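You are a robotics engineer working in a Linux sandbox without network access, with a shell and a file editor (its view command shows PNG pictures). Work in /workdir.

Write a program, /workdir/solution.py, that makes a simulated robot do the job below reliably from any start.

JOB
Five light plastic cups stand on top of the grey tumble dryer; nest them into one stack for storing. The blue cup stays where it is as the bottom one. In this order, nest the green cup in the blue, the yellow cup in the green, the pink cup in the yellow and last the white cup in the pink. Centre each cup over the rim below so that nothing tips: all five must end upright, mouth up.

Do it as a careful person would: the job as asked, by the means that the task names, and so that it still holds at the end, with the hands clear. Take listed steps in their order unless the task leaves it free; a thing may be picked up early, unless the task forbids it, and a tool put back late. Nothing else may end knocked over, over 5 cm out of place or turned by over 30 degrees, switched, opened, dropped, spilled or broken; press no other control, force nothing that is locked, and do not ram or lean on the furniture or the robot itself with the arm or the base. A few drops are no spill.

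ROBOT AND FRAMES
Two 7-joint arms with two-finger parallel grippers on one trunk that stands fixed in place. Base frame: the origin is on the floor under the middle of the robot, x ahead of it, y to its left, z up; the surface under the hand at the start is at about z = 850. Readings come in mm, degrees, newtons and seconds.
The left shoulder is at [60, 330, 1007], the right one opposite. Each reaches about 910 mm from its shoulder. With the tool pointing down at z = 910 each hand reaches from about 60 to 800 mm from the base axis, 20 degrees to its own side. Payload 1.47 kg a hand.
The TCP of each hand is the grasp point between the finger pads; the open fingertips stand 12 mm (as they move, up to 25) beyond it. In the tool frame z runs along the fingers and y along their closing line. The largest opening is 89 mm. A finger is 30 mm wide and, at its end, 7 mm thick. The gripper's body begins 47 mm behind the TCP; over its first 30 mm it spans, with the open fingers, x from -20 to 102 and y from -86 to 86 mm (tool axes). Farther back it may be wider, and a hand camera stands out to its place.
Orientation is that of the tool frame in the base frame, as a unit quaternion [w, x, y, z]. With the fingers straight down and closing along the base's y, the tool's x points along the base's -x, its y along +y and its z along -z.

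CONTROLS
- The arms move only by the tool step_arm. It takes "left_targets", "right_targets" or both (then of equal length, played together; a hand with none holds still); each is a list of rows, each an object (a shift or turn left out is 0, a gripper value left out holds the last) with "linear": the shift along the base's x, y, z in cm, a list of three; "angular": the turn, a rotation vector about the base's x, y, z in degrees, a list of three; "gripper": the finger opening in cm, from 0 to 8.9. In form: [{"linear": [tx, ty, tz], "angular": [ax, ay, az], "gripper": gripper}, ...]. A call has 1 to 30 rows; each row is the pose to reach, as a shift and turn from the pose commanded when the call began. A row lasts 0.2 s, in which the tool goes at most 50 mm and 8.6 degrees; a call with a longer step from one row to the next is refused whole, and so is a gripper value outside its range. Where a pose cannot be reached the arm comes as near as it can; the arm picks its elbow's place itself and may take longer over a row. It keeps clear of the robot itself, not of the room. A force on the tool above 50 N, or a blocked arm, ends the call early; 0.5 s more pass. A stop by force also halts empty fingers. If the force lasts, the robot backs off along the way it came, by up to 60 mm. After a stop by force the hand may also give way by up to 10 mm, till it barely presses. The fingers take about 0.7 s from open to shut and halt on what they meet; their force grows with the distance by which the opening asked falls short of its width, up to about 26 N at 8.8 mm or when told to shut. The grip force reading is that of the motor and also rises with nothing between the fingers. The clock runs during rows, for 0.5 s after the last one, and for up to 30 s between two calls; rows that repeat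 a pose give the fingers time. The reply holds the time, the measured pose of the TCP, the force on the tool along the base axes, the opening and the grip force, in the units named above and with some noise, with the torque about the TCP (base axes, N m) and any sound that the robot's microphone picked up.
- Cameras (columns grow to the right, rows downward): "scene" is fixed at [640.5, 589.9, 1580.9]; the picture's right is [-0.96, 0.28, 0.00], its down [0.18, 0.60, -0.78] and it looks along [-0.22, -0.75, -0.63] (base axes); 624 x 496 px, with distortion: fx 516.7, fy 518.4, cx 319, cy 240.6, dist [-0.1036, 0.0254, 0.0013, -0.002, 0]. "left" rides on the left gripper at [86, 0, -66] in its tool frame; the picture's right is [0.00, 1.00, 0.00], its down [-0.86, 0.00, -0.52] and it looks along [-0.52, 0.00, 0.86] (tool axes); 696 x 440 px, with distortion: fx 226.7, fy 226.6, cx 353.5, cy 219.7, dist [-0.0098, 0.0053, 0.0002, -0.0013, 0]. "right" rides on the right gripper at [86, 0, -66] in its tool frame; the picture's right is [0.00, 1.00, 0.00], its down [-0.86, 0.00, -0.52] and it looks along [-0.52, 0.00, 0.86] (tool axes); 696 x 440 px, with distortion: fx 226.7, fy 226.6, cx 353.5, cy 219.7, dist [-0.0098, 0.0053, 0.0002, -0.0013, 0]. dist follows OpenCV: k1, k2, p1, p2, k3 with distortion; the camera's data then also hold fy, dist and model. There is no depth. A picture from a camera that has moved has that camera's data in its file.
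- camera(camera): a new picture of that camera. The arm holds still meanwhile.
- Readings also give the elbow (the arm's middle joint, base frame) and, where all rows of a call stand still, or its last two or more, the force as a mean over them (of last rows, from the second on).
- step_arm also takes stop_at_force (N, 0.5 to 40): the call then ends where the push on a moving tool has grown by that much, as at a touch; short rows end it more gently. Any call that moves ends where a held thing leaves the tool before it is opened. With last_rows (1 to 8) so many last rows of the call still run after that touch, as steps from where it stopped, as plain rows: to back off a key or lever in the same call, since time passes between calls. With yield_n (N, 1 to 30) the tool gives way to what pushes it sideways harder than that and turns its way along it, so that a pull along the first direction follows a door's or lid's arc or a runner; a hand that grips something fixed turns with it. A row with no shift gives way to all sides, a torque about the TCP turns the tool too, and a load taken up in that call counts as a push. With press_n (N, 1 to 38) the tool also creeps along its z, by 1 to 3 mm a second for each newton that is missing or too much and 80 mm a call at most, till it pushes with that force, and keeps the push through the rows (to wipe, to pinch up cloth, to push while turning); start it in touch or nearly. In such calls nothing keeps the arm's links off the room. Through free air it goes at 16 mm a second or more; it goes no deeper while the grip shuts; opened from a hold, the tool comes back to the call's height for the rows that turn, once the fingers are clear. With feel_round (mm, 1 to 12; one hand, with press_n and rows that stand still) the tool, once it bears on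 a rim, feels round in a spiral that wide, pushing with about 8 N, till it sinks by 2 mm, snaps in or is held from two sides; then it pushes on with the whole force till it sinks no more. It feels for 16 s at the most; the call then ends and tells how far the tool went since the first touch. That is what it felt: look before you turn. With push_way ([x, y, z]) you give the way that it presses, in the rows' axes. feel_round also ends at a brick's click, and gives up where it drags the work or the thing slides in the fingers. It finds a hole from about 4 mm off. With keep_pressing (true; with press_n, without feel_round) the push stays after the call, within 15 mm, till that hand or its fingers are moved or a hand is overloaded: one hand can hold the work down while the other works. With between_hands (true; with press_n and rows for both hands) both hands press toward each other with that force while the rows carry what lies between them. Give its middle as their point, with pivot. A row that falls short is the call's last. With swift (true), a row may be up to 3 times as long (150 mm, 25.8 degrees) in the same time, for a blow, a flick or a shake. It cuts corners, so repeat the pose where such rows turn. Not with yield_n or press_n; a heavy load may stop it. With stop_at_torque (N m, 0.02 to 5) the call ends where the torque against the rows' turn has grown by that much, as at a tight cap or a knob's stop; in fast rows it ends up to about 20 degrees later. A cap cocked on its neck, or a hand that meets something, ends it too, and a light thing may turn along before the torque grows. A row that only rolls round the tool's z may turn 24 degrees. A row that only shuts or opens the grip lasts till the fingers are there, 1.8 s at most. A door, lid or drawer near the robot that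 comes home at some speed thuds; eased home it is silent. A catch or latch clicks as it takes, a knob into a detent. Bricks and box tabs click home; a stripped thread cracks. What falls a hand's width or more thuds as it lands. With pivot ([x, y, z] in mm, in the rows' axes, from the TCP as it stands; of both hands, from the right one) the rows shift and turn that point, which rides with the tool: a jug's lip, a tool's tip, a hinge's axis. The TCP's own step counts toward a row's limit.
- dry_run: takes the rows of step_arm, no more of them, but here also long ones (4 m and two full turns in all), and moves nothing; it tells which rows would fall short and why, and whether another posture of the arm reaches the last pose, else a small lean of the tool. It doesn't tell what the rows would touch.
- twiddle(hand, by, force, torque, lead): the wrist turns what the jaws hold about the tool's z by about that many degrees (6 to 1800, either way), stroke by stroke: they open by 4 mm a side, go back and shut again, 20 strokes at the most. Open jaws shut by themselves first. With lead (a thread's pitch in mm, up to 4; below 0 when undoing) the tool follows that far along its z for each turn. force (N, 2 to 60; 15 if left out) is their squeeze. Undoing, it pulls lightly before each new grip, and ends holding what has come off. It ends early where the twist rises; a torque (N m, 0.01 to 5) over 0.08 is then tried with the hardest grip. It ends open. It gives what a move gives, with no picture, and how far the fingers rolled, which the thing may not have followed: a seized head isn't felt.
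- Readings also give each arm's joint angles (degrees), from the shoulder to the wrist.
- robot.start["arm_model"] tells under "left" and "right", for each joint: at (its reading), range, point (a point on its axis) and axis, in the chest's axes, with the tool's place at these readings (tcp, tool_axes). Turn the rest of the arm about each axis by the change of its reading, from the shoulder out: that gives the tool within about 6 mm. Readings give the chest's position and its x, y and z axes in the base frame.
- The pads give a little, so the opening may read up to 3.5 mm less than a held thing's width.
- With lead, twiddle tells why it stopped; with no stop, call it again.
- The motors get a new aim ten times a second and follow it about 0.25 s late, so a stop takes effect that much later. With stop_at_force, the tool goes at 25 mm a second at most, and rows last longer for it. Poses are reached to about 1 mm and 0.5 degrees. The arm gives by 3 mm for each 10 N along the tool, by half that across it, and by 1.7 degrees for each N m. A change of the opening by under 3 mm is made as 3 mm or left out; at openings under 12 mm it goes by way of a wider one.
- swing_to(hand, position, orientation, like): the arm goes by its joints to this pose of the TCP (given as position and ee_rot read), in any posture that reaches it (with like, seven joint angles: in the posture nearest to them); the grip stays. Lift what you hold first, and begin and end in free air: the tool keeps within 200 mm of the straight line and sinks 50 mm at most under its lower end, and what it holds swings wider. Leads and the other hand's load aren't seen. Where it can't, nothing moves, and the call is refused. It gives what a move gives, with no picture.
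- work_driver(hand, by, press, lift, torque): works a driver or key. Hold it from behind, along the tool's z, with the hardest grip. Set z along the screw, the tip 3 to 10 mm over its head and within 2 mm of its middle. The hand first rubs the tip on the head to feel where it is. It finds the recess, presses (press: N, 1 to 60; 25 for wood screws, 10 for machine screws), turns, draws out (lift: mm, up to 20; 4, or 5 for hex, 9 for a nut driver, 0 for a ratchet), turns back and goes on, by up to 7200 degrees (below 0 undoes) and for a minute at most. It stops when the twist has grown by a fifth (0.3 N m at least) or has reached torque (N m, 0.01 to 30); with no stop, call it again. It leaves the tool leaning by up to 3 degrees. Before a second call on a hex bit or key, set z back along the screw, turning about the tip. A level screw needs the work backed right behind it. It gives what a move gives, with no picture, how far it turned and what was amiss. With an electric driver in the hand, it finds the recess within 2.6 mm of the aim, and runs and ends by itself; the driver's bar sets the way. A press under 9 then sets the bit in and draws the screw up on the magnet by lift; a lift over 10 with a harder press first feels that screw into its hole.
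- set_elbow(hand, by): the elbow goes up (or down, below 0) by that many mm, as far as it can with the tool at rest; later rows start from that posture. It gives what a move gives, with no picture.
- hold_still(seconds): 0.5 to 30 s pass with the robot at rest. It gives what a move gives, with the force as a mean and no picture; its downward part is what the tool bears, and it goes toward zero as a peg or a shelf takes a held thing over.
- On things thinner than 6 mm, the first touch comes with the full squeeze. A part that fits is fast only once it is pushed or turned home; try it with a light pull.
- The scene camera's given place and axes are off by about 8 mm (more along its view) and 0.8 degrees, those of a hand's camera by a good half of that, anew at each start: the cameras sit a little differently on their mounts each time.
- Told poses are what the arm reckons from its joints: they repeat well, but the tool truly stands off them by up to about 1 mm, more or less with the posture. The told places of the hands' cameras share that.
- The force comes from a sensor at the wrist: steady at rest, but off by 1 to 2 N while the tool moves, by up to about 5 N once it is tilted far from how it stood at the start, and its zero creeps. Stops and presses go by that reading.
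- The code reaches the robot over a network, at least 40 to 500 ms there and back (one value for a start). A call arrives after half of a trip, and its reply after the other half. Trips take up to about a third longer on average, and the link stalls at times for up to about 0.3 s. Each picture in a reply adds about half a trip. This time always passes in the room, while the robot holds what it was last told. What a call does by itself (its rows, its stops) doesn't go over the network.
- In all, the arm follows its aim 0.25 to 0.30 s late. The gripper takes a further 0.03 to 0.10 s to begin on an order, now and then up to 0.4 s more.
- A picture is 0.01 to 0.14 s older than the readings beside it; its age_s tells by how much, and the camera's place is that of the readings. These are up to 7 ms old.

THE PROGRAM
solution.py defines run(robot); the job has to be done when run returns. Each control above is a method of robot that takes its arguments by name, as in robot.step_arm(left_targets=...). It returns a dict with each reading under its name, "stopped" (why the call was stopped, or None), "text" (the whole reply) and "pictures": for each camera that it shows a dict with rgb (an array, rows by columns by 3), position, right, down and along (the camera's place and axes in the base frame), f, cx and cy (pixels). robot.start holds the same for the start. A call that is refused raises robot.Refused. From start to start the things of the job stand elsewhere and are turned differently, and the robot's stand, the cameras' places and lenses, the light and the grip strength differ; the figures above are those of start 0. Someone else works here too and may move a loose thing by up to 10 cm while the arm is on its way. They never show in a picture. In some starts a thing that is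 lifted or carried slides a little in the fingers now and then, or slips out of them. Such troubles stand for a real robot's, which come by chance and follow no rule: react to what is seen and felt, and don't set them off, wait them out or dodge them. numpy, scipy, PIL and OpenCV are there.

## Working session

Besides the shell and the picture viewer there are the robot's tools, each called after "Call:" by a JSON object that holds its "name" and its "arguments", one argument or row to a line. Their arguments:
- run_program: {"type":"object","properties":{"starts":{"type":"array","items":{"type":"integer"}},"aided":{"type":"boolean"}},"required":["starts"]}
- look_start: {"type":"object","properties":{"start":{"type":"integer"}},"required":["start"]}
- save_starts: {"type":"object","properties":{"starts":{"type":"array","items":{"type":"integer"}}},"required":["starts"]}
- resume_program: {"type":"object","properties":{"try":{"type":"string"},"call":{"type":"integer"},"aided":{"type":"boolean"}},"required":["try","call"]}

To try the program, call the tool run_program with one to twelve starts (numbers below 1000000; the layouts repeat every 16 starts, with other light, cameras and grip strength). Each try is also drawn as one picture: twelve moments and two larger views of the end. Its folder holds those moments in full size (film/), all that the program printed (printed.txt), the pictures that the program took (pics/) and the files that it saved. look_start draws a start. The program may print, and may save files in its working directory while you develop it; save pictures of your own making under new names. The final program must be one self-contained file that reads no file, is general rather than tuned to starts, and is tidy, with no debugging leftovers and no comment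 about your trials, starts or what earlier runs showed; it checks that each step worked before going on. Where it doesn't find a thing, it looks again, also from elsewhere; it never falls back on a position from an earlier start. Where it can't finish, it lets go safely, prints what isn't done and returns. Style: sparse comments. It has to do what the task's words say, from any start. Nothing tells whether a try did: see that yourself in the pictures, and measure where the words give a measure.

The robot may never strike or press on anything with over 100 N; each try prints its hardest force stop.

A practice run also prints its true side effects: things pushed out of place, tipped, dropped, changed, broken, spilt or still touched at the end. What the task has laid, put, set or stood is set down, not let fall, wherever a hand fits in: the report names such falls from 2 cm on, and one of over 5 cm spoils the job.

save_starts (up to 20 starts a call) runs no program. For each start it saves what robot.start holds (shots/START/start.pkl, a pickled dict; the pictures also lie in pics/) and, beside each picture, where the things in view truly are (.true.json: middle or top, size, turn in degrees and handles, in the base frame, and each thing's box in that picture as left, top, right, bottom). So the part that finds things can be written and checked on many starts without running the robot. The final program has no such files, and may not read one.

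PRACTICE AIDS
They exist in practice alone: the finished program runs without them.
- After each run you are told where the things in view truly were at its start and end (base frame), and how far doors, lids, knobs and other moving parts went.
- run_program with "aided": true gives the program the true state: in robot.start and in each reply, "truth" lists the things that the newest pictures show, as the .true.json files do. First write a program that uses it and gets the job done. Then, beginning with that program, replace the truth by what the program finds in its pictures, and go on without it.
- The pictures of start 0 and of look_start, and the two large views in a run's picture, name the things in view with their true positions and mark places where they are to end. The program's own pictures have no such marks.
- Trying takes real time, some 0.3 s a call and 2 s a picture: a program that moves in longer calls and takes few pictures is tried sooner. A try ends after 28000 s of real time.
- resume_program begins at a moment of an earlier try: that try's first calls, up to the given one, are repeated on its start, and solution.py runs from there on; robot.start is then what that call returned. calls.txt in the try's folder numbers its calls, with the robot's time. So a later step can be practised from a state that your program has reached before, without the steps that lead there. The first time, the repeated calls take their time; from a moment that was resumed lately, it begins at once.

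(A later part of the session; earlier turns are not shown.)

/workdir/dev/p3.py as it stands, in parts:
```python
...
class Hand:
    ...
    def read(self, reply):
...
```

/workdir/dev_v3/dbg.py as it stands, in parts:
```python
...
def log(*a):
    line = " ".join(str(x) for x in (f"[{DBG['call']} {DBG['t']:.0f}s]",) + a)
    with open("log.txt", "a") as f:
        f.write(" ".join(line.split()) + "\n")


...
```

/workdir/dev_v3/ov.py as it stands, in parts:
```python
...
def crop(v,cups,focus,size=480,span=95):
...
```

```bash
cd /workdir; echo "=== 6"; grep -vE "^\[[0-9]+ [0-9]+s\] (q err|swing)" runs/029_start6/log.txt | awk -F'[][ ]' '$2>=175' | cut -c1-230 | head -70; echo "=== 14"; awk -F'[][ ]' '$2>=135' runs/029_start14/log.txt | cut -c1-230 | head -30
```

```text
=== 6
[176 358s] obs 32 lrs b:0.66(-0.9,0.7,-0.0) p:0.93(-1.6,-2.6,-0.0) w:0.88(-2.2,-1.5,0.0) g:0.57(-0.9,-0.2,-0.2)L0.2/1 y:0.96(-1.9,-1.3,-0.3)L0.0/1
[176 358s] plan pink left nest [ 0. -89.6 -47.5 -74.6 3.9 60.5 0. 74. -6.6 79.5 43.3 -144.4 733.1 103.7] [131.3] [ 28. 61. -1. 280. 198. 11. 8. 22.] [9.4]
[176 358s] plan pink left stand [ 0.2 -84.3 -38.1 -45.9 4.3 60.7 0. 74. -5.6 14.7 96.1 250.5 608.5 50.5] [171.] [ 21. 61. -1. 223. 193. 8. 8. 32.] [10.3]
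[176 358s] SETBACK neither hand has a free way with the pink cup
[179 358s] obs 33 lrs b:0.66(-0.8,0.8,-0.0) p:0.94(-1.7,-2.6,-0.0) w:0.88(-2.3,-1.5,0.0) g:0.58(-0.8,-0.1,-0.2)L0.2/1 y:0.96(-1.8,-1.2,-0.4)L0.0/1
[179 358s] plan pink left nest [ 0.1 -65.9 -59.9 -52. 4. 60.2 0. 74. -10.4 67.6 29.8 -162.6 733.2 103.8] [124.] [ 29. 62. -1. 299. 198. 9. 7. 33.] [9.5]
[179 358s] plan pink left stand [ 0.1 -120.9 -79.2 5.7 4.5 60.7 0. 74. -9.2 24.1 101.4 -240.9 605.3 40. ] [172.9] [ 20. 61. -2. 232. 198. 11. 7. 32.] [10.8]
[179 358s] SETBACK neither hand has a free way with the pink cup
[182 358s] obs 34 lrs b:0.64(-0.8,0.7,-0.0) p:0.93(-1.8,-2.4,-0.0) w:0.89(-2.3,-1.5,0.0) g:0.57(-0.8,-0.1,-0.2)L0.2/1 y:0.96(-1.8,-1.2,-0.4)L0.0/1
[182 358s] plan pink left nest [ -0. -63.6 -87.5 -42.2 3.8 60.1 0. 74. -8. 43.3 38.4 -206.5 733.2 103.7] [132.9] [ 28. 62. -1. 288. 198. 7. 8. 33.] [10.]
[182 358s] plan pink left stand [ 0.5 -64.3 -49.4 -51.4 3.4 59.4 0. 74. -4. 12.9 100.7 -246.6 610.2 39.4] [177.8] [ 24. 63. -0. 197. 182. 4. 3. 35.] [9.6]
[182 358s] SETBACK neither hand has a free way with the pink cup
[185 358s] obs 35 lrs b:0.63(-0.8,0.8,-0.0) p:0.93(-1.8,-2.5,-0.0) w:0.89(-2.4,-1.5,0.0) g:0.57(-0.8,-0.1,-0.2)L0.2/1 y:0.96(-1.9,-1.2,-0.4)L0.1/1
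[185 358s] plan pink left nest [ 0.2 -67.1 -77.3 -12.1 3.9 59.8 0. 74. -8.9 31.1 45.9 -216.5 733.2 103.8] [133.7] [ 26. 62. -0. 284. 193. 7. 6. 33.] [10.]
[185 358s] plan pink left stand [ 0.3 -81.8 -89.6 -23.6 4.2 60.6 0. 74. -2. 7.7 102.6 233.4 605.5 36.5] [163.6] [ 25. 61. -1. 200. 189. 12. 9. 34.] [9.4]
[185 358s] SETBACK neither hand has a free way with the pink cup
[188 358s] obs 36 lrs b:0.65(-0.9,0.8,-0.0) p:0.94(-1.8,-2.4,-0.0) w:0.89(-2.4,-1.5,0.0) g:0.57(-0.9,-0.1,-0.2)L0.2/1 y:0.96(-1.9,-1.1,-0.5)L0.1/1
[188 358s] plan pink left nest [ 0.1 -64.4 -58. -44.9 4.2 60.5 0. 74. -9. 66.2 39. -169.3 733.1 103.8] [130.] [ 29. 61. -1. 294. 198. 11. 8. 34.] [9.5]
[188 358s] plan pink left stand [ -0.1 -56.4 -60.5 -41.9 4.4 60.5 0. 74. -7.5 8.3 116.3 -223. 614.8 43.4] [468.3] [ 4. 61. -1. 231. 198. 11. 7. -24.] [9.9]
[188 358s] SETBACK neither hand has a free way with the pink cup
[191 358s] obs 37 lrs b:0.63(-0.9,0.8,-0.0) p:0.93(-1.8,-2.5,-0.0) w:0.88(-2.4,-1.5,0.0) g:0.58(-0.9,-0.0,-0.2)L0.2/1 y:0.96(-1.9,-1.1,-0.5)L0.1/1
[191 358s] plan pink left nest [ -0. 1. -79.8 -86.3 4. 60.3 0. 74. -6.5 63.4 38.6 167.3 733.1 103.8] [137.3] [ 29. 61. -1. 279. 198. 10. 7. 32.] [9.4]
[191 358s] plan pink left stand [ 0.1 -124. -80.3 -41.2 4.1 60.4 0. 74. -16.2 -22. 103.1 286.4 626.9 27.5] [182.5] [ 21. 61. -2. 256. 198. 2. 8. 31.] [11.5]
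[191 358s] SETBACK neither hand has a free way with the pink cup
[194 358s] obs 38 lrs b:0.63(-0.8,0.8,-0.0) p:0.91(-1.9,-2.5,-0.0) w:0.89(-2.4,-1.5,0.0) g:0.57(-0.8,-0.0,-0.2)L0.2/1 y:0.96(-1.9,-1.1,-0.5)L0.1/1
[194 358s] plan pink left nest [ 0.1 -57.5 -82.4 -35.7 4.2 61. 0. 74. -9.9 68.1 36.9 154.4 733.2 103.8] [134.6] [ 29. 60. -2. 291. 198. 14. 10. 25.] [9.4]
[194 358s] plan pink left stand [ 0.3 -104.2 -82.1 -52.5 4.1 60. 0. 74. -10.4 -18.8 100.1 287.9 611.2 48. ] [175.6] [ 16. 62. -1. 213. 188. 5. 6. 33.] [10.8]
[194 358s] SETBACK neither hand has a free way with the pink cup
[197 358s] obs 39 lrs b:0.63(-0.9,0.8,-0.0) p:0.93(-1.9,-2.5,-0.0) w:0.89(-2.5,-1.5,0.0) g:0.57(-0.9,-0.1,-0.2)L0.2/1 y:0.96(-1.9,-1.2,-0.5)L0.1/1
[197 358s] plan pink left nest [ 0. -59.2 -80.6 -38.7 3.9 60.2 0. 74. -9.2 64.5 30.8 178.5 733.1 103.8] [134.1] [ 28. 62. -1. 292. 198. 4. 8. 22.] [9.8]
[197 358s] plan pink left stand [ 0.3 -33.4 -55.6 -39.3 3.7 60.2 0. 74. 0.3 17.1 78. -168.5 607.7 83.6] [268.6] [ 23. 62. -9. 215. 190. 11. 9. 28.] [8.7]
[197 358s] SETBACK neither hand has a free way with the pink cup
[200 358s] obs 40 lrs b:0.61(-0.9,0.7,-0.0) p:0.93(-1.9,-2.5,-0.0) w:0.88(-2.5,-1.5,0.0) g:0.57(-0.9,-0.1,-0.2)L0.2/1 y:0.96(-1.9,-1.2,-0.5)L0.1/1
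[200 358s] plan pink left nest [ 0.1 -45.6 -86.8 0.9 4. 59.8 0. 74. -14.5 60.8 22.8 -166.4 733.1 103.7] [164.2] [ 26. 62. -3. 296. 198. 7. 5. 30.] [10.2]
[200 358s] plan pink left stand [ 0.3 -26.6 -63.9 -59.9 3.9 60.3 0. 74. 5.2 14.5 64.7 -210. 610.4 126.6] [182.9] [ 14. 61. -1. 210. 187. 11. 8. 35.] [9.]
[200 358s] SETBACK neither hand has a free way with the pink cup
[203 358s] obs 41 lrs b:0.66(-0.9,0.7,-0.0) p:0.93(-1.9,-2.5,-0.0) w:0.89(-2.5,-1.5,0.0) g:0.56(-0.9,-0.1,-0.2)L0.2/1 y:0.96(-1.9,-1.2,-0.5)L0.1/1
[203 358s] plan pink left nest [ 0.3 -75.2 -101.6 -34.3 4. 59.6 0. 74. -10.2 60.1 24.7 -157.6 733.1 103.7] [126.9] [ 28. 63. -0. 270. 189. 6. 5. 31.] [9.4]
[203 358s] plan pink left stand [ 0.5 -101.8 -57. -16.2 3.1 58.4 0. 74. -19.4 -77.5 113.6 -330.3 624.6 17.3] [197.6] [ 14. 65. 1. 218. 180. -1. 1. 25.] [11.8]
[203 358s] SETBACK neither hand has a free way with the pink cup
[206 358s] obs 42 lrs b:0.63(-0.9,0.8,-0.0) p:0.94(-1.9,-2.6,-0.0) w:0.88(-2.5,-1.5,0.0) g:0.57(-0.9,-0.1,-0.2)L0.2/1 y:0.95(-1.9,-1.1,-0.6)L0.1/1
[206 358s] plan pink left nest [ 0.2 -85.2 -67. -73.5 3.6 59.6 0. 74. -8.8 35.9 44.3 -206.8 733.1 103.8] [137.2] [ 28. 63. -1. 281. 191. 7. 6. 34.] [9.8]
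[206 358s] plan pink left stand [ 0.2 -42.8 -77. -17.5 4. 60.4 0. 74. -1.5 -0.6 115.2 261.6 599.3 52.4] [268.2] [ 4. 61. -1. 217. 192. 11. 8. -6.] [10.4]
[206 358s] SETBACK neither hand has a free way with the pink cup
[209 358s] obs 43 lrs b:0.64(-0.9,0.7,-0.0) p:0.94(-1.9,-2.4,-0.0) w:0.89(-2.5,-1.5,0.0) g:0.57(-0.9,-0.2,-0.2)L0.2/1 y:0.96(-1.9,-1.2,-0.6)L0.1/1
[209 358s] plan pink left nest [ 0.1 -81.3 -71.1 -15. 4.3 60.6 0. 74. -11.6 58.6 20.5 -184.1 733.1 103.7] [131.4] [ 29. 61. -1. 295. 198. 8. 8. 32.] [9.9]
[209 358s] plan pink left stand [ 0.2 -34.4 -70.1 -5.9 3.9 60.6 0. 74. -9.2 13.9 96.5 -254.1 618. 42.4] [200.9] [ 24. 61. -2. 227. 191. 1. 9. 28.] [10.7]
[209 358s] SETBACK neither hand has a free way with the pink cup
[212 358s] obs 44 lrs b:0.64(-0.9,0.7,-0.0) p:0.94(-1.9,-2.5,-0.0) w:0.88(-2.5,-1.5,0.0) g:0.57(-0.9,-0.2,-0.2)L0.2/1 y:0.96(-1.9,-1.2,-0.6)L0.2/1
[212 358s] plan pink left nest [ -0.1 -112.5 -84. -25. 4. 60.1 0. 74. -9.3 71.4 40.6 -152.5 733.1 103.7] [128.4] [ 28. 62. -1. 287. 198. 10. 7. 27.] [9.6]
[212 358s] plan pink left stand [ 0.2 -9.6 -79. -75.1 4. 60. 0. 74. -7.4 4.4 94.5 268.6 604.4 69.6] [182.5] [ 10. 62. -1. 225. 191. 5. 7. 32.] [10.7]
[212 358s] SETBACK neither hand has a free way with the pink cup
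[215 358s] obs 45 lrs b:0.61(-0.8,0.7,-0.0) p:0.92(-1.9,-2.6,-0.0) w:0.89(-2.5,-1.5,0.0) g:0.57(-0.8,-0.2,-0.2)L0.2/1 y:0.95(-1.8,-1.2,-0.6)L0.2/1
[215 358s] plan pink left nest [ -0.1 -49.3 -66.2 -106.7 4.1 60.5 0. 74. -9.8 43.8 40.2 -205.9 733.2 103.7] [136.2] [ 29. 61. -2. 297. 198. 11. 8. 34.] [10.1]
[215 358s] plan pink left stand [ 0.4 -54.3 -55.6 -14.5 4.5 59.8 0. 74. -11. -31.8 117.9 -298.5 608.9 22. ] [184.7] [ 14. 62. -1. 203. 184. 6. 3. 27.] [10.6]
[215 358s] SETBACK neither hand has a free way with the pink cup
[218 358s] obs 46 lrs b:0.67(-0.9,0.6,-0.0) p:0.94(-1.9,-2.5,-0.0) w:0.89(-2.5,-1.6,0.1) g:0.57(-0.9,-0.2,-0.2)L0.2/1 y:0.96(-1.9,-1.2,-0.6)L0.2/1
[218 358s] plan pink left nest [ 0.3 -43.2 -86.3 -55.8 3.3 59.4 0. 74. -8.3 33.1 39.3 -210.8 733.1 103.6] [136.8] [ 28. 63. -1. 274. 187. 7. 7. 34.] [9.7]
[218 358s] plan pink left stand [ 0.3 9.9 -88.3 -116.5 5.9 60.6 0. 74. -10.9 -3.5 110.6 -276.5 608.4 14.5] [191.9] [ 26. 61. -2. 211. 189. 3. 2. 28.] [10.7]
[218 358s] SETBACK neither hand has a free way with the pink cup
[221 358s] obs 47 lrs b:0.64(-0.8,0.6,-0.0) p:0.92(-1.9,-2.5,-0.0) w:0.89(-2.5,-1.6,0.1) g:0.57(-0.8,-0.2,-0.2)L0.2/1 y:0.96(-1.9,-1.2,-0.6)L0.2/1
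[221 358s] plan pink left nest [ 0.1 -92. -103.6 -53.1 3.5 59.9 0. 74. -8.6 58.8 33.7 -176.3 733.2 103.6] [130.2] [ 28. 62. -1. 277. 198. 9. 8. 33.] [9.8]
[221 358s] plan pink left stand [ 0.2 -36.9 -68.5 -55.3 3.8 60. 0. 74. -11.8 -29.6 125.4 -282.7 640. 14.8] [182.2] [ 10. 62. -1. 233. 190. 5. 7. 33.] [10.4]
[221 358s] SETBACK neither hand has a free way with the pink cup
[224 358s] obs 48 lrs b:0.64(-0.8,0.6,-0.0) p:0.94(-1.9,-2.5,-0.0) w:0.88(-2.5,-1.6,0.1) g:0.57(-0.8,-0.2,-0.2)L0.2/1 y:0.96(-1.8,-1.2,-0.6)L0.2/1
[224 358s] plan pink left nest [ 0.2 -86.6 -63.5 -30. 3.9 59.7 0. 74. -9.4 39.1 45.4 198.5 733.2 103.6] [133.] [ 26. 62. -1. 283. 190. 7. 6. 30.] [9.6]
[224 358s] plan pink left stand [ 0.1 -49.4 -96.5 -74.7 3.7 59.6 0. 74. -12.9 -17. 124.9 -278.9 615.4 10.9] [183.9] [ 12. 63. -2. 242. 198. 7. 5. 26.] [11.2]
[224 358s] SETBACK neither hand has a free way with the pink cup
[227 358s] obs 49 lrs b:0.67(-0.8,0.6,-0.0) p:0.93(-1.9,-2.4,-0.0) w:0.89(-2.5,-1.6,0.1) g:0.57(-0.8,-0.3,-0.2)L0.2/1 y:0.97(-1.8,-1.3,-0.6)L0.2/1
[227 358s] plan pink left nest [ 0.1 -59.3 -96.8 -76.6 4.2 60.1 0. 74. -8.8 74.5 37. -148.7 733.2 103.6] [129.2] [ 29. 62. -1. 281. 198. 9. 6. 24.] [9.5]
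=== 14
[136 224s] obs 25 ls b:0.86(-0.4,0.3,-0.0) p:0.99(-0.8,-0.2,-0.1) w:0.97(0.8,1.6,0.1) g:0.83(-0.5,0.3,-0.5)L0.1/0 y:1.0(0.6,0.3,-1.0)L0.0/0
[138 227s] obs 26 l b:-(-0.4,0.3,-0.0) p:0.97(-0.9,-0.5,-0.1) w:0.88(1.1,1.8,0.1) g:-(-0.5,0.3,-0.5)L0.1/0 y:-(0.6,0.3,-1.0)L0.0/0 ['yellow']
[141 233s] gripped 73.2 69.2
[145 235s] obs 27 lrs b:0.74(-0.5,0.3,-0.0) p:0.88(-0.2,0.1,-1.0)L0.2/0 w:0.92(1.1,1.3,0.1) g:0.54(-0.6,0.3,-0.5)L0.1/0 y:0.95(0.5,0.3,-1.0)L0.0/0
[145 235s] carry nest [-39.6 96.4 148.9 -93.4 653.6 -6.6] [6.5] [ 70. 62. 22. 250. 340. 22. 58. 39.]
[146 239s] TEXT thud
[146 239s] INJECT drop pink [ 759.3 183. 1002.8]
[146 239s] SETBACK the left hand was stopped: injected drop
[149 244s] travel left [ -0.2 -5.7 6.6 8.7 0.9 1.1 0. -7.1 -31. -76.2 -0.3 -2.9] [363.5] [ 71. 190. 211. 377. 309. -3. 29. -28.] [3.7]
[149 244s] SETBACK the left hand has no free way
[149 244s] travel left [-0.1 -9.6 2.7 1.4 1.4 -2.3 0. -0.7 8.2 0.9 4. 8.6] [48.2] [ 71. 191. 211. 408. 307. -3. 29. 9.] [2.8]
[149 244s] SETBACK the left hand has no free way
[149 244s] travel left [ -0.1 1.6 -9.2 -2.3 4.4 -1.7 0. 5.5 -10.3 -15.8 4.4 7.9] [372.1] [ 71. 192. 211. 387. 309. -3. 29. -29.] [2.9]
[149 244s] SETBACK the left hand has no free way
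[149 244s] travel left [ -0.1 0.4 -1.1 -0.8 -1.4 -0.8 0. -34. 28.9 -26.6 9. 0.8] [109.3] [ 71. 194. 211. 412. 310. -3. 29. -5.] [3.1]
[149 244s] SETBACK the left hand has no free way
[149 244s] travel left [ -0.2 -0. 6.5 7.8 0.8 -2.5 0. -39. 4. -12.6 6.7 3.5] [170.6] [ 71. 197. 211. 397. 313. -3. 29. -11.] [3.3]
[149 244s] SETBACK the left hand has no free way
[149 244s] travel left [ -0.2 -2.6 -5.6 6.1 2.2 -0.1 0. -18.9 -20. -55.2 8.6 -3.4] [46.9] [ 71. 191. 211. 371. 311. -3. 29. 11.] [3.5]
[149 244s] SETBACK the left hand has no free way
[149 244s] travel left [ -0.1 5. -4.7 -4.5 -4.5 -1.3 0. -25.8 55.5 -32.2 1.7 -1.5] [47.3] [ 71. 198. 211. 421. 312. -3. 29. 11.] [3.2]
[149 244s] SETBACK the left hand has no free way
[149 244s] travel left [ -0.2 -0.1 -1.5 3.4 -4.4 0.3 0. 1.8 4.7 -41. 10.1 1.1] [313.7] [ 71. 196. 211. 400. 312. -3. 29. -24.] [3.3]
[149 244s] SETBACK the left hand has no free way
[149 244s] travel left [ -0. 4.4 10.6 0.1 2.4 -2.1 0. 5.4 34.1 -21. 8.3 4.3] [45.2] [ 71. 196. 211. 424. 313. -3. 29. 16.] [3.]
[149 244s] SETBACK the left hand has no free way
[149 244s] travel left [ 0.1 6.1 0.2 -6.8 -0.6 -1. 0. 0.9 16.7 4.5 7.2 14.9] [238.9] [ 71. 195. 211. 412. 309. -3. 29. -17.] [3.]
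[149 244s] SETBACK the left hand has no free way
[149 244s] travel left [ -0. -1.9 -6.8 0.6 0. 0.2 0. -22.6 4.3 -26. 1.8 5.2] [123.4] [ 71. 191. 211. 398. 307. -3. 29. -6.] [3.]
[149 244s] SETBACK the left hand has no free way
```

View /workdir/runs/029_start6/film.png

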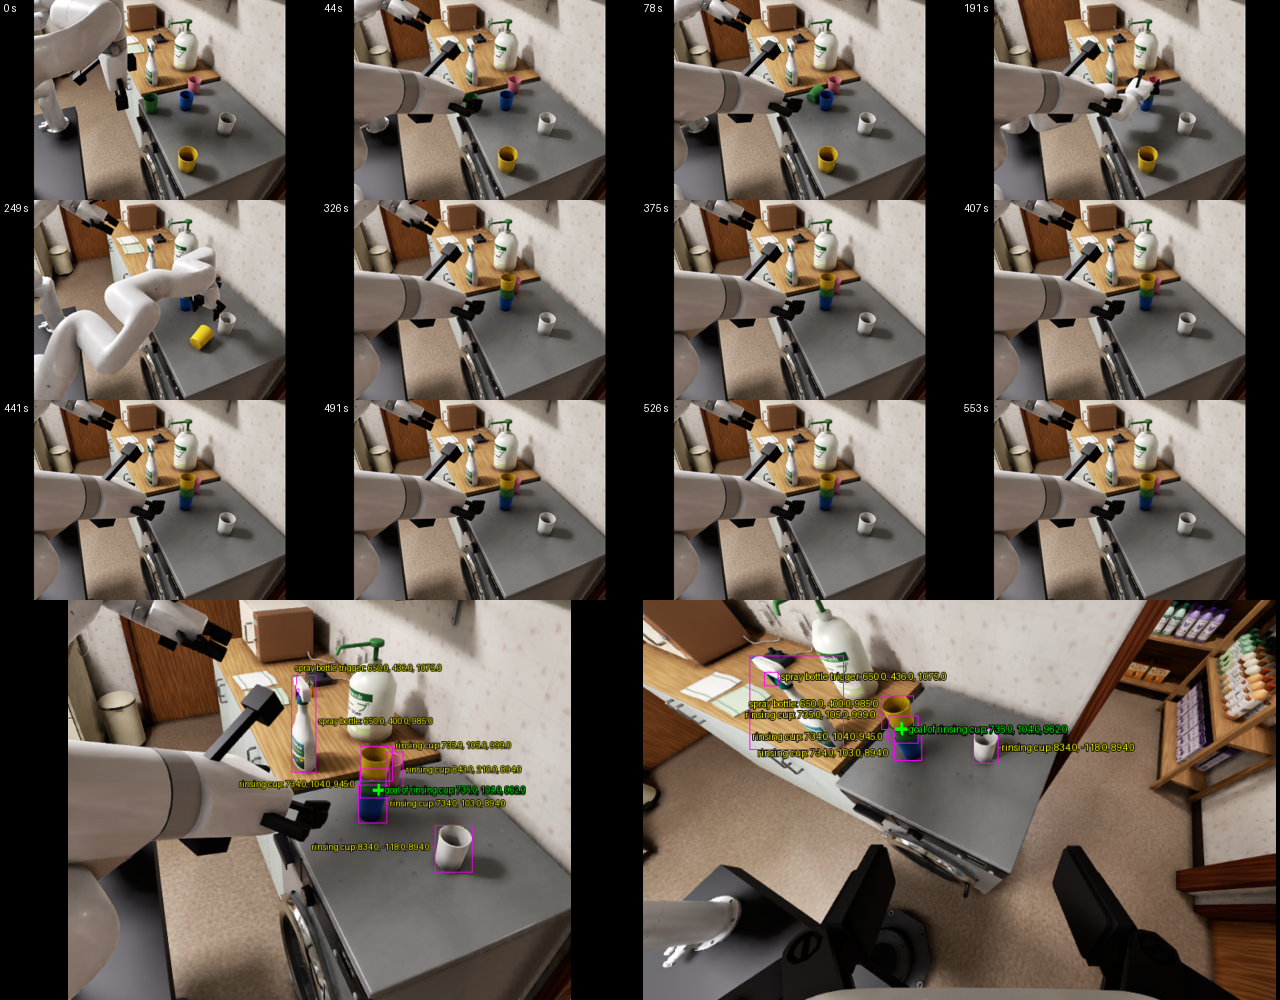

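```bash
cd /workdir && awk -F'[][ ]' '$2>=140 && $2<=176' runs/029_start6/log.txt | cut -c1-260; sed -n '160,176p' runs/029_start6/calls.txt; grep -h "plan pink" runs/0*_start6/log.txt runs/013_start54/log.txt runs/0*_start22/log.txt runs/0*_start38/log.txt 2>/dev/null | grep -v "35[0-9]s\]" | cut -c1-200 | head -20
```

```text
[141 295s] obs 25 lrs b:0.63(-1.2,-2.0,-0.0) p:0.93(-2.0,-2.4,-0.0) w:0.88(-2.8,-1.2,0.0) g:1.0(-1.2,-1.9,-1.2)L0.2/0 y:0.94(-1.8,-0.3,-0.1)L85.9/86
[141 295s] carry nest [ 38.8 -10.6 46.2 37.1 733.6 97.2] [1.7] [171. 39. 24. 250. 265. 87. 36. 37.]
[146 302s] obs 26 lrs b:0.68(-1.4,-1.9,-0.0) p:0.96(-1.9,-2.7,-0.0) w:0.91(-2.4,-1.2,0.0) g:0.99(-1.4,-1.8,-1.2)L0.2/0 y:0.86(-0.5,-0.7,-1.1)L0.4/1
[151 307s] obs 27 lrs b:0.7(-1.6,-1.8,-0.0) p:0.92(-2.0,-2.5,-0.0) w:0.92(-2.9,-1.7,0.0) g:0.95(-1.6,-1.7,-1.2)L0.2/0 y:0.77(-0.9,-1.3,-1.1)L0.5/0
[151 307s] off [ 0.4 -1. 10.1] 0.5
[153 314s] STOP stopped in row 20 (right hand): the force on the tool changed by as much as was asked; the at [429.7, 254.6, 1275.1] [733.7, 99.1, 1027.9] grip before (0.0, 18.3)
[153 314s] resync [ 0.1 0.8 3.4 -0.3 -0.1 0.1]
[153 314s] depth 35.1 True
[156 320s] travel right [ 0. 1.1 -0.8 -1.3 1. 1.5 0. -21.4 -12.3 3.5 -8.9 2.2] [0.] [199. 125. 75. 202. 287. 134. 43. 29.] [3.2]
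[158 326s] q err [-1.4 0.5 0.2 -0.2 2.4 -0.2 -2. ]
[161 326s] obs 28 lrs b:0.69(-1.6,-1.6,-0.0) p:0.9(-2.2,-2.7,-0.0) w:0.89(-2.7,-1.6,0.0) g:0.55(-1.6,-1.5,-0.2)L0.2/0 y:0.95(-1.4,-1.6,-0.3)L0.3/0
[161 326s] count yellow [-0.6 0.8 1.4] 0.3
[161 326s] obs 29 lrs b:0.67(-2.6,-0.5,-0.0) p:0.9(-2.2,-2.7,-0.0) w:0.89(-2.7,-1.6,0.0) g:0.61(-2.6,-0.3,-0.2)L0.2/0 y:0.95(-1.6,-1.5,-0.3)L0.0/0
[161 326s] plan pink left nest [ -0.7 -127.9 -61.1 -30.7 3.3 61.4 0. 74. -9.7 2.6 38.1 252.2 732.4 98.5] [102.6] [ 28. 60. -1. 293. 197. 19. 15. 24.] [12.4]
[161 326s] plan pink left stand [ 0.1 -16.6 -79.7 -31.9 3.4 61.7 0. 74. -2.3 23.1 29.6 -178.4 617.5 143.1] [315.] [ 28. 59. -4. 241. 191. 21. 11. -13.] [9.2]
[161 326s] SETBACK neither hand has a free way with the pink cup
[164 326s] obs 30 lrs b:0.68(-2.7,-0.4,-0.0) p:0.91(-2.3,-2.6,-0.0) w:0.88(-2.7,-1.6,0.0) g:0.58(-2.7,-0.3,-0.2)L0.2/0 y:0.94(-1.7,-1.4,-0.3)L0.0/0
[164 326s] plan pink left nest [ -0. -35.2 -62.5 -0.5 4. 61.8 0. 74. -7.1 41.5 35.7 -193. 732.4 98.6] [93.1] [ 29. 59. 1. 279. 191. 20. 11. 32.] [9.3]
[168 345s] obs 31 ls b:0.74(-1.5,-1.0,-0.0) p:0.92(-1.4,-2.6,-0.0) w:0.88(-2.0,-1.4,0.0) g:0.62(-1.5,-0.9,-0.2)L0.2/0 y:0.78(-0.6,-2.0,-0.3)L0.0/0
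[169 348s] resync [-7.9 9.2 35.4 1.4 -2. -7.4]
[170 348s] STOP stopped in row 2 (left hand): the force on the tool passed its limit at 61 N (the readings at [833.0, 212.5, 1003.6] [401.8, -272.2, 1289.6] grip before (0.4, 0.0)
[170 348s] resync [-8.6 5.1 33.6 1.6 -3.3 -9.2]
[170 348s] SETBACK the left hand was stopped: stopped in row 2 (left hand): the force on the tool passed its limit at 61 N (the readings are from after the stop); the commanded pose is now the measured one
[170 348s] travel left [ 0. 25. -14.3 4.2 7.5 1.4 0. -8.9 -149. 22.1 -0.6 29.2] [23.4] [ 20. 143. 23. 272. 203. 16. 9. 32.] [4.1]
[171 353s] resync [2.4 4.3 1.4 1.1 1.4 1.9]
[173 358s] q err [-5.9 1.8 1.5 0.6 3.8 -3.4 -2.4]
[176 358s] obs 32 lrs b:0.66(-0.9,0.7,-0.0) p:0.93(-1.6,-2.6,-0.0) w:0.88(-2.2,-1.5,0.0) g:0.57(-0.9,-0.2,-0.2)L0.2/1 y:0.96(-1.9,-1.3,-0.3)L0.0/1
[176 358s] plan pink left nest [ 0. -89.6 -47.5 -74.6 3.9 60.5 0. 74. -6.6 79.5 43.3 -144.4 733.1 103.7] [131.3] [ 28. 61. -1. 280. 198. 11. 8. 22.] [9.4]
[176 358s] plan pink left stand [ 0.2 -84.3 -38.1 -45.9 4.3 60.7 0. 74. -5.6 14.7 96.1 250.5 608.5 50.5] [171.] [ 21. 61. -1. 223. 193. 8. 8. 32.] [10.3]
[176 358s] SETBACK neither hand has a free way with the pink cup
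160 326.5 s camera
161 326.8 s camera
162 334.5 s camera
163 334.8 s camera
164 335.1 s camera
165 341.4 s step_arm
166 345.0 s step_arm
167 345.2 s camera
168 345.5 s camera
169 347.5 s step_arm
170 348.5 s step_arm
171 353.4 s step_arm
172 354.8 s step_arm
173 358.1 s step_arm
174 358.3 s camera
175 358.6 s camera
176 358.9 s camera
[160 290s] plan pink left nest [ -1. 52.1 -111.4 -25.5 15. 31.5 0. 3.8 -45.3 13.4 27.1 734.8 98. ] [18.] [ 36. 78. 11. 286. 311. 18. 48. 29.] [8.9]
[86 145s] plan pink left nest [ -1.2 -50.8 -73.4 -5.2 14.4 31.4 0. 74. 10. 9.4 55. -179.8 734.2 99.6] [26.2] [ 35. 81. 10. 259. 308. 18. 44. 29.] [10.1]
[161 326s] plan pink left nest [ -0.7 -127.9 -61.1 -30.7 3.3 61.4 0. 74. -9.7 2.6 38.1 252.2 732.4 98.5] [102.6] [ 28. 60. -1. 293. 197. 19. 15. 24.] [12.4]
[161 326s] plan pink left stand [ 0.1 -16.6 -79.7 -31.9 3.4 61.7 0. 74. -2.3 23.1 29.6 -178.4 617.5 143.1] [315.] [ 28. 59. -4. 241. 191. 21. 11. -13.] [9.2]
[164 326s] plan pink left nest [ -0. -35.2 -62.5 -0.5 4. 61.8 0. 74. -7.1 41.5 35.7 -193. 732.4 98.6] [93.1] [ 29. 59. 1. 279. 191. 20. 11. 32.] [9.3]
[86 140s] plan pink left nest [ -1. -35.1 -71.8 -13.3 15.4 31.6 0. 74. 11.9 -4.4 57.7 -174.1 733.9 101.5] [25.2] [ 37. 80. 10. 261. 307. 19. 45. 25.] [9.6]
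[86 131s] plan pink left nest [ -1.1 -40.6 -61.5 -32.9 14.1 31.9 0. 74. 8.6 -40.1 56.5 -159.2 736.1 100.4] [23.5] [ 37. 77. 11. 269. 308. 19. 45. 32.] [9.9]
[86 132s] plan pink left nest [ -1.1 -51.3 -73.1 -7.8 14. 31.9 0. 74. 7.8 -29.9 58.1 -158.2 737.7 98.7] [25.3] [ 35. 76. 12. 270. 307. 18. 44. 31.] [10.]
```

```bash
cd /workdir && for s in 11 15 6; do echo "=== $s"; grep -E "INJECT|find|plan green" runs/029_start$s/log.txt | cut -c1-230 | sed -n '1,16p'; done; cat dev/t_replay.py | head -40; python3 - <<'E'
from PIL import Image
import glob
ims=[]
for s in (11,15):
    im=Image.open(f'/workdir/runs/029_start{s}/film.png'); ims.append(im.crop((0,600,1280,1000)))
o=Image.new('RGB',(1280,800)); [o.paste(im,(0,400*i)) for i,im in enumerate(ims)]; o.save('/tmp/v.png')
E
```

```text
=== 11
[0 0s] find white 0.9 (array([ 379.2, -345.7, 850. ]), 'standing', array([0., 0., 1.]))
[25 48s] plan green left nest [ -0. -0. 11.6 1.4 -51.2 38.1 0. 74. -87.5 41.3 7.3 -3.8 654.7 -85.9] [1.2] [120. 47. 38. 280. 310. 24. 50. 39.] [5.1]
[25 48s] plan green right nest [ 1.4 -24.3 46.4 -27.1 12.4 53.6 0. 74. 8.6 19.9 -14. 95.9 654.7 -85.9] [6.4] [ 37. 64. 31. 155. 304. 49. 28. 39.] [7.8]
[40 76s] INJECT drop green [662.5 10.5 970.7]
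[48 86s] find green 0.82 (array([715.7, -23.9, 880. ]), 'lying', array([ 0.3, -1. , 0.1]))
[48 86s] plan green left nest [ 0.4 -1.4 17.9 -15.9 -72.4 0.1 35. 74. -35. 0. 0. 0. 654.8 -85.9] [1610.2] [181. -15. -42. 102. 308. -1. 34. 34.] [4.4]
[48 86s] plan green right nest [ -1.2 -29.8 -20.4 -74.4 -72.4 -17.4 6.4 74. 22.3 0. 0. 0. 654.8 -85.9] [721.2] [ 1. 24. -24. 342. 287. -0. 36. 37.] [5.8]
[48 86s] plan green left stand [ -0.9 34.8 13.9 -12.7 -72.4 -14.1 34.9 74. -42.1 0. 0. 0. 439.3 -13.2] [35882.7] [ 195. 14. -63. 85. 296. -1. 16. -555.] [5.5]
[48 86s] plan green left stand [ -0.1 51.7 90.8 -122.4 107.6 38. -34. 74. -42.1 0. 0. 0. 439.3 -13.2] [251444.3] [ 200. 90. -11. 54. 215. 9. 4. -1714.] [7.1]
[48 86s] plan green right stand [ 1.5 -54.1 -42.5 -99.1 -72.4 -21.9 6.9 74. 34.6 0. 0. 0. 454.3 -58.2] [693.3] [ 23. 22. -24. 202. 262. -1. 23. 38.] [6.7]
[48 86s] plan green right stand [ -0.3 -19.1 152.5 -47. 107.6 38. -8. 74. 34.6 0. 0. 0. 454.3 -58.2] [805.9] [ 16. 18. -26. 245. 294. 1. 39. 34.] [5.5]
[48 86s] plan green left lay [ 0.4 -40.3 70.9 54.8 -72.4 56. -21.2 13. -42.1 0. 0. 0. 439.3 -13.2] [164.4] [143. -5. -10. 314. 308. 20. 51. 37.] [4.9]
[48 86s] plan green left lay [ -0.3 7.1 67.4 -21.8 107.6 -5.8 -27.3 88. -42.1 0. 0. 0. 439.3 -13.2] [1214.8] [180. 5. -32. 128. 286. -3. 10. 27.] [6.4]
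[48 86s] plan green right lay [ 0. -18.9 -1.6 -56.9 -72.4 6. 6.9 88. 34.6 0. 0. 0. 454.3 -58.2] [772.6] [ 32. 39. -29. 281. 295. 0. 32. 19.] [5.8]
[48 86s] plan green right lay [ -0.3 -198.5 135.4 -83.7 107.6 39.4 -8.3 85.4 -56.1 199.1 -48.5 -264.5 503.5 -189.4] [297.6] [ 15. 28. -8. 97. 287. 0. 34. 21.] [15.4]
[51 86s] plan green left nest [ 0.3 3.7 39.3 -38.1 -72.3 0. 35. 74. -35. 0. 0. 0. 654.7 -86. ] [1594.9] [181. -15. -41. 110. 308. -2. 33. 33.] [4.7]
=== 15
[0 0s] find white 0.86 (array([ 627.7, -239.8, 850. ]), 'standing', array([-0., 0., 1.]))
[20 43s] plan green left nest [ 0.1 -2.2 3.5 -19.4 -25.3 23.4 0. 74. -55. -5.2 -9.3 9.3 676.7 -35.2] [0.9] [126. 47. 33. 280. 309. 43. 48. 39.] [3.9]
[20 43s] plan green right nest [ -0.3 24.8 4.2 2.4 38.8 56.1 0. 74. -16.1 3.4 -3. 3.1 676.7 -35.2] [2.4] [177. 46. 38. 138. 308. 25. 47. 22.] [7.5]
[35 70s] INJECT drop green [631.6 28.8 977.4]
[43 80s] find green 0.87 (array([580.1, -32.4, 880. ]), 'lying', array([-0.4, -0.9, 0.1]))
[43 80s] plan green left nest [ -0.2 -64.4 28.7 -30.4 -113.7 -11.5 -0.1 74. -31.3 0. 0. 0. 675.2 -44.9] [759.] [262. 36. -30. 92. 269. 1. 38. 33.] [4.8]
[43 80s] plan green right nest [ -0.5 -93.6 8.6 -58.3 -113.7 -11.9 -27.4 74. 24.9 0. 0. 0. 675.2 -44.9] [364.] [123. -8. -25. 288. 173. 21. 35. 38.] [7.]
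[43 80s] plan green left stand [ -0.2 -56. 5.9 -55.8 -113.7 -14. 0.5 74. -27.3 0. 0. 0. 587.5 57.7] [777.6] [262. 34. -30. 82. 267. 0. 37. 32.] [4.8]
[43 80s] plan green left stand [ 0. 87.1 16.8 -176.5 66.3 38. -7.5 74. -27.3 0. 0. 0. 587.5 57.7] [1204.2] [288. 19. -37. 24. 258. 1. 38. 23.] [6.7]
[43 80s] plan green right stand [ -0.8 -97.3 -80.3 -66.5 -113.7 -19. -28.5 74. 21.5 0. 0. 0. 587.5 -122.3] [341.] [118. -10. -24. 360. 195. 39. 47. 40.] [6.7]
[43 80s] plan green right stand [ 0.1 -55.9 3.4 12.1 66.3 38. 33.4 74. 21.5 0. 0. 0. 587.5 -122.3] [297.3] [107. -19. -19. 357. 308. 102. 47. 38.] [3.9]
[43 80s] plan green left lay [ 0.8 -58.5 49. 28.3 -113.7 -2.6 -1.5 82.5 -27.3 0. 0. 0. 587.5 57.7] [482.5] [263. 49. -19. 127. 270. 2. 41. 36.] [5.6]
[43 80s] plan green left lay [ 0.1 -50.4 22.7 -24.5 66.3 9. -0.2 85.5 -27.3 0. 0. 0. 587.5 57.7] [435.3] [263. 49. -16. 74. 266. 1. 39. 29.] [6.1]
[43 80s] plan green right lay [ -0.9 -31.7 -149.5 -101.2 -113.7 -28.8 -30.2 84.3 -139.1 -51.3 -73.1 -74.3 598. -97.1] [134.7] [ 76. -4. -4. 397. 196. 29. 33. 38.] [11.2]
[43 80s] plan green right lay [ 0.6 2.3 45.9 27.8 66.3 28.7 30.4 87.8 43.3 -48. -71.8 55.3 606.2 -97.4] [127.8] [120. -4. -4. 332. 300. 76. 38. 28.] [9.6]
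[46 80s] plan green left nest [ 0.1 -64.6 17.7 -85.9 -114. -11.2 -0.2 74. -31.3 0. 0. 0. 675.1 -44.9] [758.8] [262. 35. -30. 96. 268. 1. 38. 33.] [4.7]
=== 6
[0 0s] find white 0.77 (array([ 833.1, -114.9, 850. ]), 'standing', array([-0., 0., 1.]))
[20 44s] plan green left nest [ 0. -12.6 -10. -30.4 -27.1 23. 0. 74. -14.4 -1.6 -4. 5.6 734.5 98.2] [0.9] [ 53. 48. 32. 322. 309. 53. 47. 39.] [4.]
[20 44s] plan green right nest [ 0.1 -3.4 2.6 2.9 57.7 40.3 0. 74. 40.9 -0.1 -18.2 -0.5 734.5 98.2] [1.3] [138. 45. 39. 163. 308. 38. 47. 39.] [4.1]
[33 67s] INJECT drop green [615.3 122.8 914.1]
[41 78s] find green 0.89 (array([676.1, 164.8, 880. ]), 'lying', array([0.9, 0.5, 0.1]))
[41 78s] plan green left nest [ -1.9 -81.9 -21.5 -42.7 31. 7. 0.9 74. 8.7 -47.6 56.1 -77.3 734. 98.6] [45.8] [ 33. 29. 12. 141. 306. 3. 24. -1.] [13.2]
[41 78s] plan green right nest [ -0.7 -32.1 -21.8 10. 31. 5.8 18.3 74. 32.5 0. 0. 0. 734. 98.6] [160038.7] [ 140. 70. -3. 221. 290. -3. 24. -1299.] [5.2]
[41 78s] plan green left stand [ -0.8 -79.2 8.8 -80. 31. -14.1 -16.3 74. -18.5 0. 0. 0. 618.7 142.7] [4862.4] [-107. 8. 9. 391. 289. -3. 28. 11.] [5.8]
[41 78s] plan green left stand [ -0.7 -17.8 -51.2 -34.7 -149. 38.2 34.5 74. -18.5 0. 0. 0. 618.7 142.7] [38263.3] [-183. 1. 52. 411. 242. 5. 20. -532.] [5.8]
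[41 78s] plan green right stand [ -0.1 -9.7 -0.1 -105.8 31. -14. 11.5 74. 22.1 0. 0. 0. 633.7 -97.3] [403516.] [ 178. 90. 29. 215. 303. 8. 47. -2165.] [3.6]
[41 78s] plan green right stand [ -0.9 -68.9 42.1 -38.9 211. 38. -16.8 74. 22.1 0. 0. 0. 633.7 -97.3] [844040.4] [ 166. 72. 80. 174. 205. -3. -31. -3463.] [7.4]
[41 78s] plan green left lay [ 0.3 -116.2 -32.5 -30.8 31. 36.4 -24.6 10. 51.6 -108.5 5.4 22.9 560.6 24. ] [179.8] [ 35. -7. -8. 130. 295. 48. 33. 4.] [12.3]
[41 78s] plan green left lay [ 0.3 -67.3 -53.7 -74.5 -149. -23.6 27.4 67.3 55.1 -103. 15.9 25.6 628.6 81. ] [180.9] [ 21. -7. -8. 117. 228. 10. 23. 20.] [14.2]
[41 78s] plan green right lay [ -0.9 12.6 -11.2 -85.2 31. 36.7 -25. 10. 114.6 -76. 65.2 32.5 663.3 -94.1] [140.4] [ 35. -8. -8. 62. 296. 24. 47. 31.] [11.9]
[41 78s] plan green right lay [ -0. -56.9 -26.9 -44.3 211. -24.8 -13.9 32.5 22.1 0. 0. 0. 633.7 -97.3] [2077.1] [ 91. 14. -63. 179. 212. -2. -11. 33.] [6.4]
[44 78s] plan green left nest [ -2. -99.5 -26.1 -9.7 31.3 7. 1. 74. 11.6 -54. 75.6 73.8 734.2 98.6] [56.2] [ 34. 32. 12. 134. 306. 3. 21. -2.] [13.5]
import sys; sys.path.insert(0,'/workdir/dev')
from ov import *
import os,collections
RUNS=['7.0','8.1','8.2','8.3','8.5','9.4','9.5','9.6','9.7','10.8','10.9','10.10','10.11','10.12','10.13','10.14','10.15']
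opts=dict(a.split('=') for a in sys.argv[1:])
SG=float(opts.get('sg',50)); TOPONLY=int(opts.get('top',0)); VERB=int(opts.get('v',0))
PART_WEIGHT[3]=float(opts.get('lip',1)); LIP_RADIUS=float(opts.get('lr',34)); PART_WEIGHT[2]=float(opts.get('foot',.5))
FREEDOM['standing']=(SG,.05,.02); FREEDOM['nested']=(SG,float(opts.get('nz',.2)),.1)
FREEDOM['unsure']=(8,8,float(opts.get('ut',6)))
if 'ht' in opts: FREEDOM['held']=(2,2,float(opts['ht']))
if 'runs' in opts: RUNS=opts['runs'].split(',')
stats=collections.defaultdict(list)
def err(c,truth):
    t=min(truth,key=lambda t:np.linalg.norm(np.array(t['centre'])-c.at(44)))
    d=c.at(44)-np.array(t['centre'])
    return d if np.linalg.norm(d)<20 else np.full(3,np.nan)
for run in RUNS:
    mine={};old={};mounts=None; seq=0
    for n in range(1,70):
        try: V,C,d=loadobs(run,n)
        except FileNotFoundError: break
        if mounts is None:
            mounts={v.name:v.mount for v in V}
            for k in range(int(opts.get('more',0))):
                W=loadobs(run,3+k)[0]
                for v in W: v.mount=mounts[v.name]; v.drift[:]=0
                V=V+W
            fit(V,C,windows=(3,2,2),calibrate=True)
            if VERB>1: print(run,*[np.r_[m[:3],np.degrees(m[3:])*10] for m in mounts.values()])
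            mine={c.colour:c for c in C}; old={c.colour:c.copy() for c in C}
            stats['survey']+=[err(c,d['truth']) for c in C]
            continue
        for v in V: v.mount=mounts[v.name]; v.drift[:]=0
        cups=[]
        for c in C:
            o=old.get(c.colour); m=mine.get(c.colour); old[c.colour]=c.copy()
            if o is not None and c.state in('standing','nested') and (o.state==c.state or o.state=='unsure') and np.linalg.norm(o.foot-c.foot)<30 and m is not None:
                if m.state=='unsure' and TOPONLY: w=m.waist; m.axis=UP.copy(); m.foot=w-74*UP
                m.state=c.state; cups.append(m)
            else: cups.append(c)
```

View /tmp/v.png

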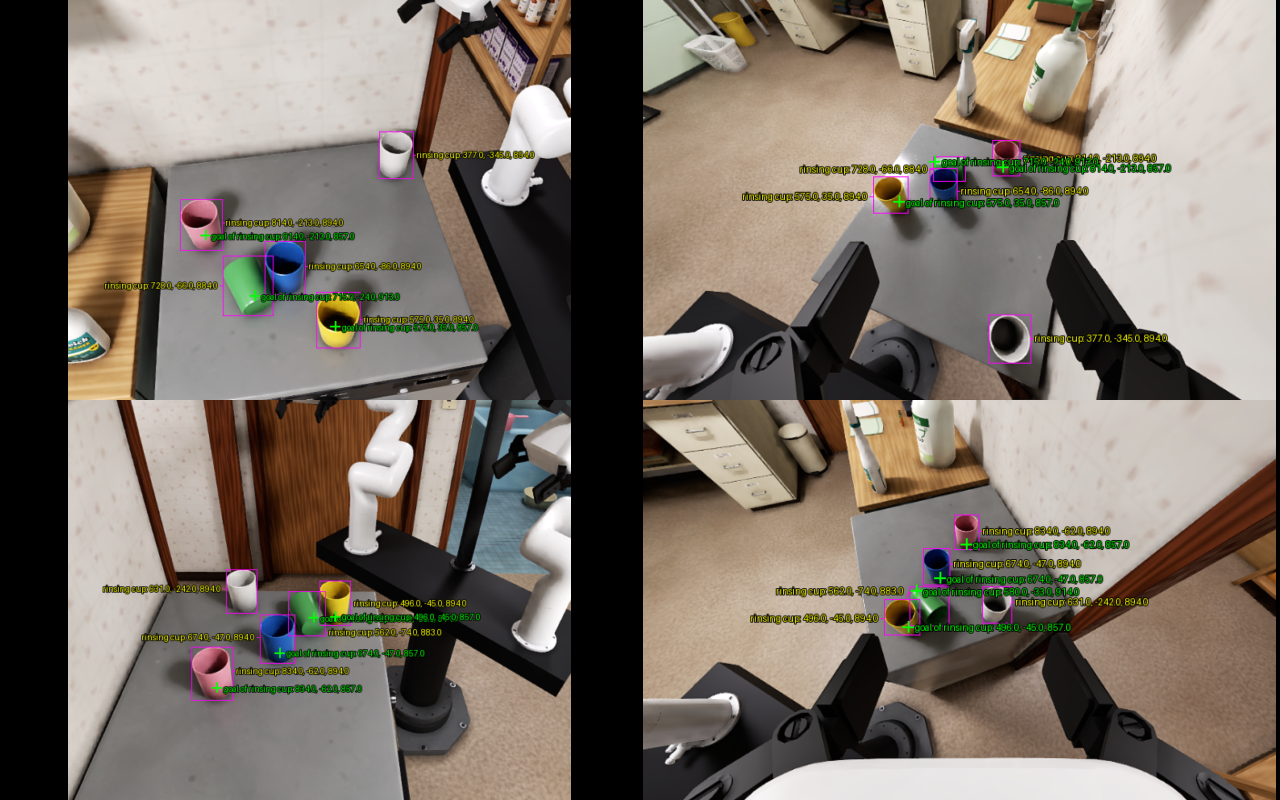

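```bash
cd /workdir && python3 - <<'E'
import glob,re,numpy as np
out=[]
for f in sorted(glob.glob('runs/0*/log.txt')):
    L=open(f).read().splitlines()
    for i,l in enumerate(L):
        if ' resync ' in l and not ('STOP' in L[i-1] and L[i-1].split()[0]==l.split()[0]):
            v=np.array(re.findall(r'-?\d+\.?\d*',l.split('resync')[1]),float)
            out.append((f.split('/')[1],l.split()[0],round(np.linalg.norm(v[:3]),1),round(np.linalg.norm(v[3:]),1)))
print(len(out)); print(out)
E
grep -h "^\[[0-9]* [0-9]*s\] carry nest" runs/013_*/log.txt | awk -F'[][]' '{print $6, "|", $8}' | sort -n | tail -5
```

```text
7
[('008_start1', '[143', np.float64(3.1), np.float64(0.2)), ('008_start1', '[144', np.float64(3.2), np.float64(0.0)), ('008_start5', '[105', np.float64(35.9), np.float64(1.5)), ('009_start6', '[64', np.float64(205.3), np.float64(22.4)), ('009_start6', '[235', np.float64(1.0), np.float64(0.1)), ('029_start6', '[169', np.float64(37.4), np.float64(7.8)), ('029_start6', '[171', np.float64(5.1), np.float64(2.6))]
2.8 |  90. 45. 28. 191. 333. 30. 56. 39.
2.8 | 178. 65. 28. 170. 329. 41. 61. 39.
2.9 | 271. 44. 30. 270. 346. 26. 61. 39.
5. |  32. 51. 32. 267. 339. 71. 45. 26.
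7.9 |  34. 79. 26. 262. 344. 26. 60. 38.
```

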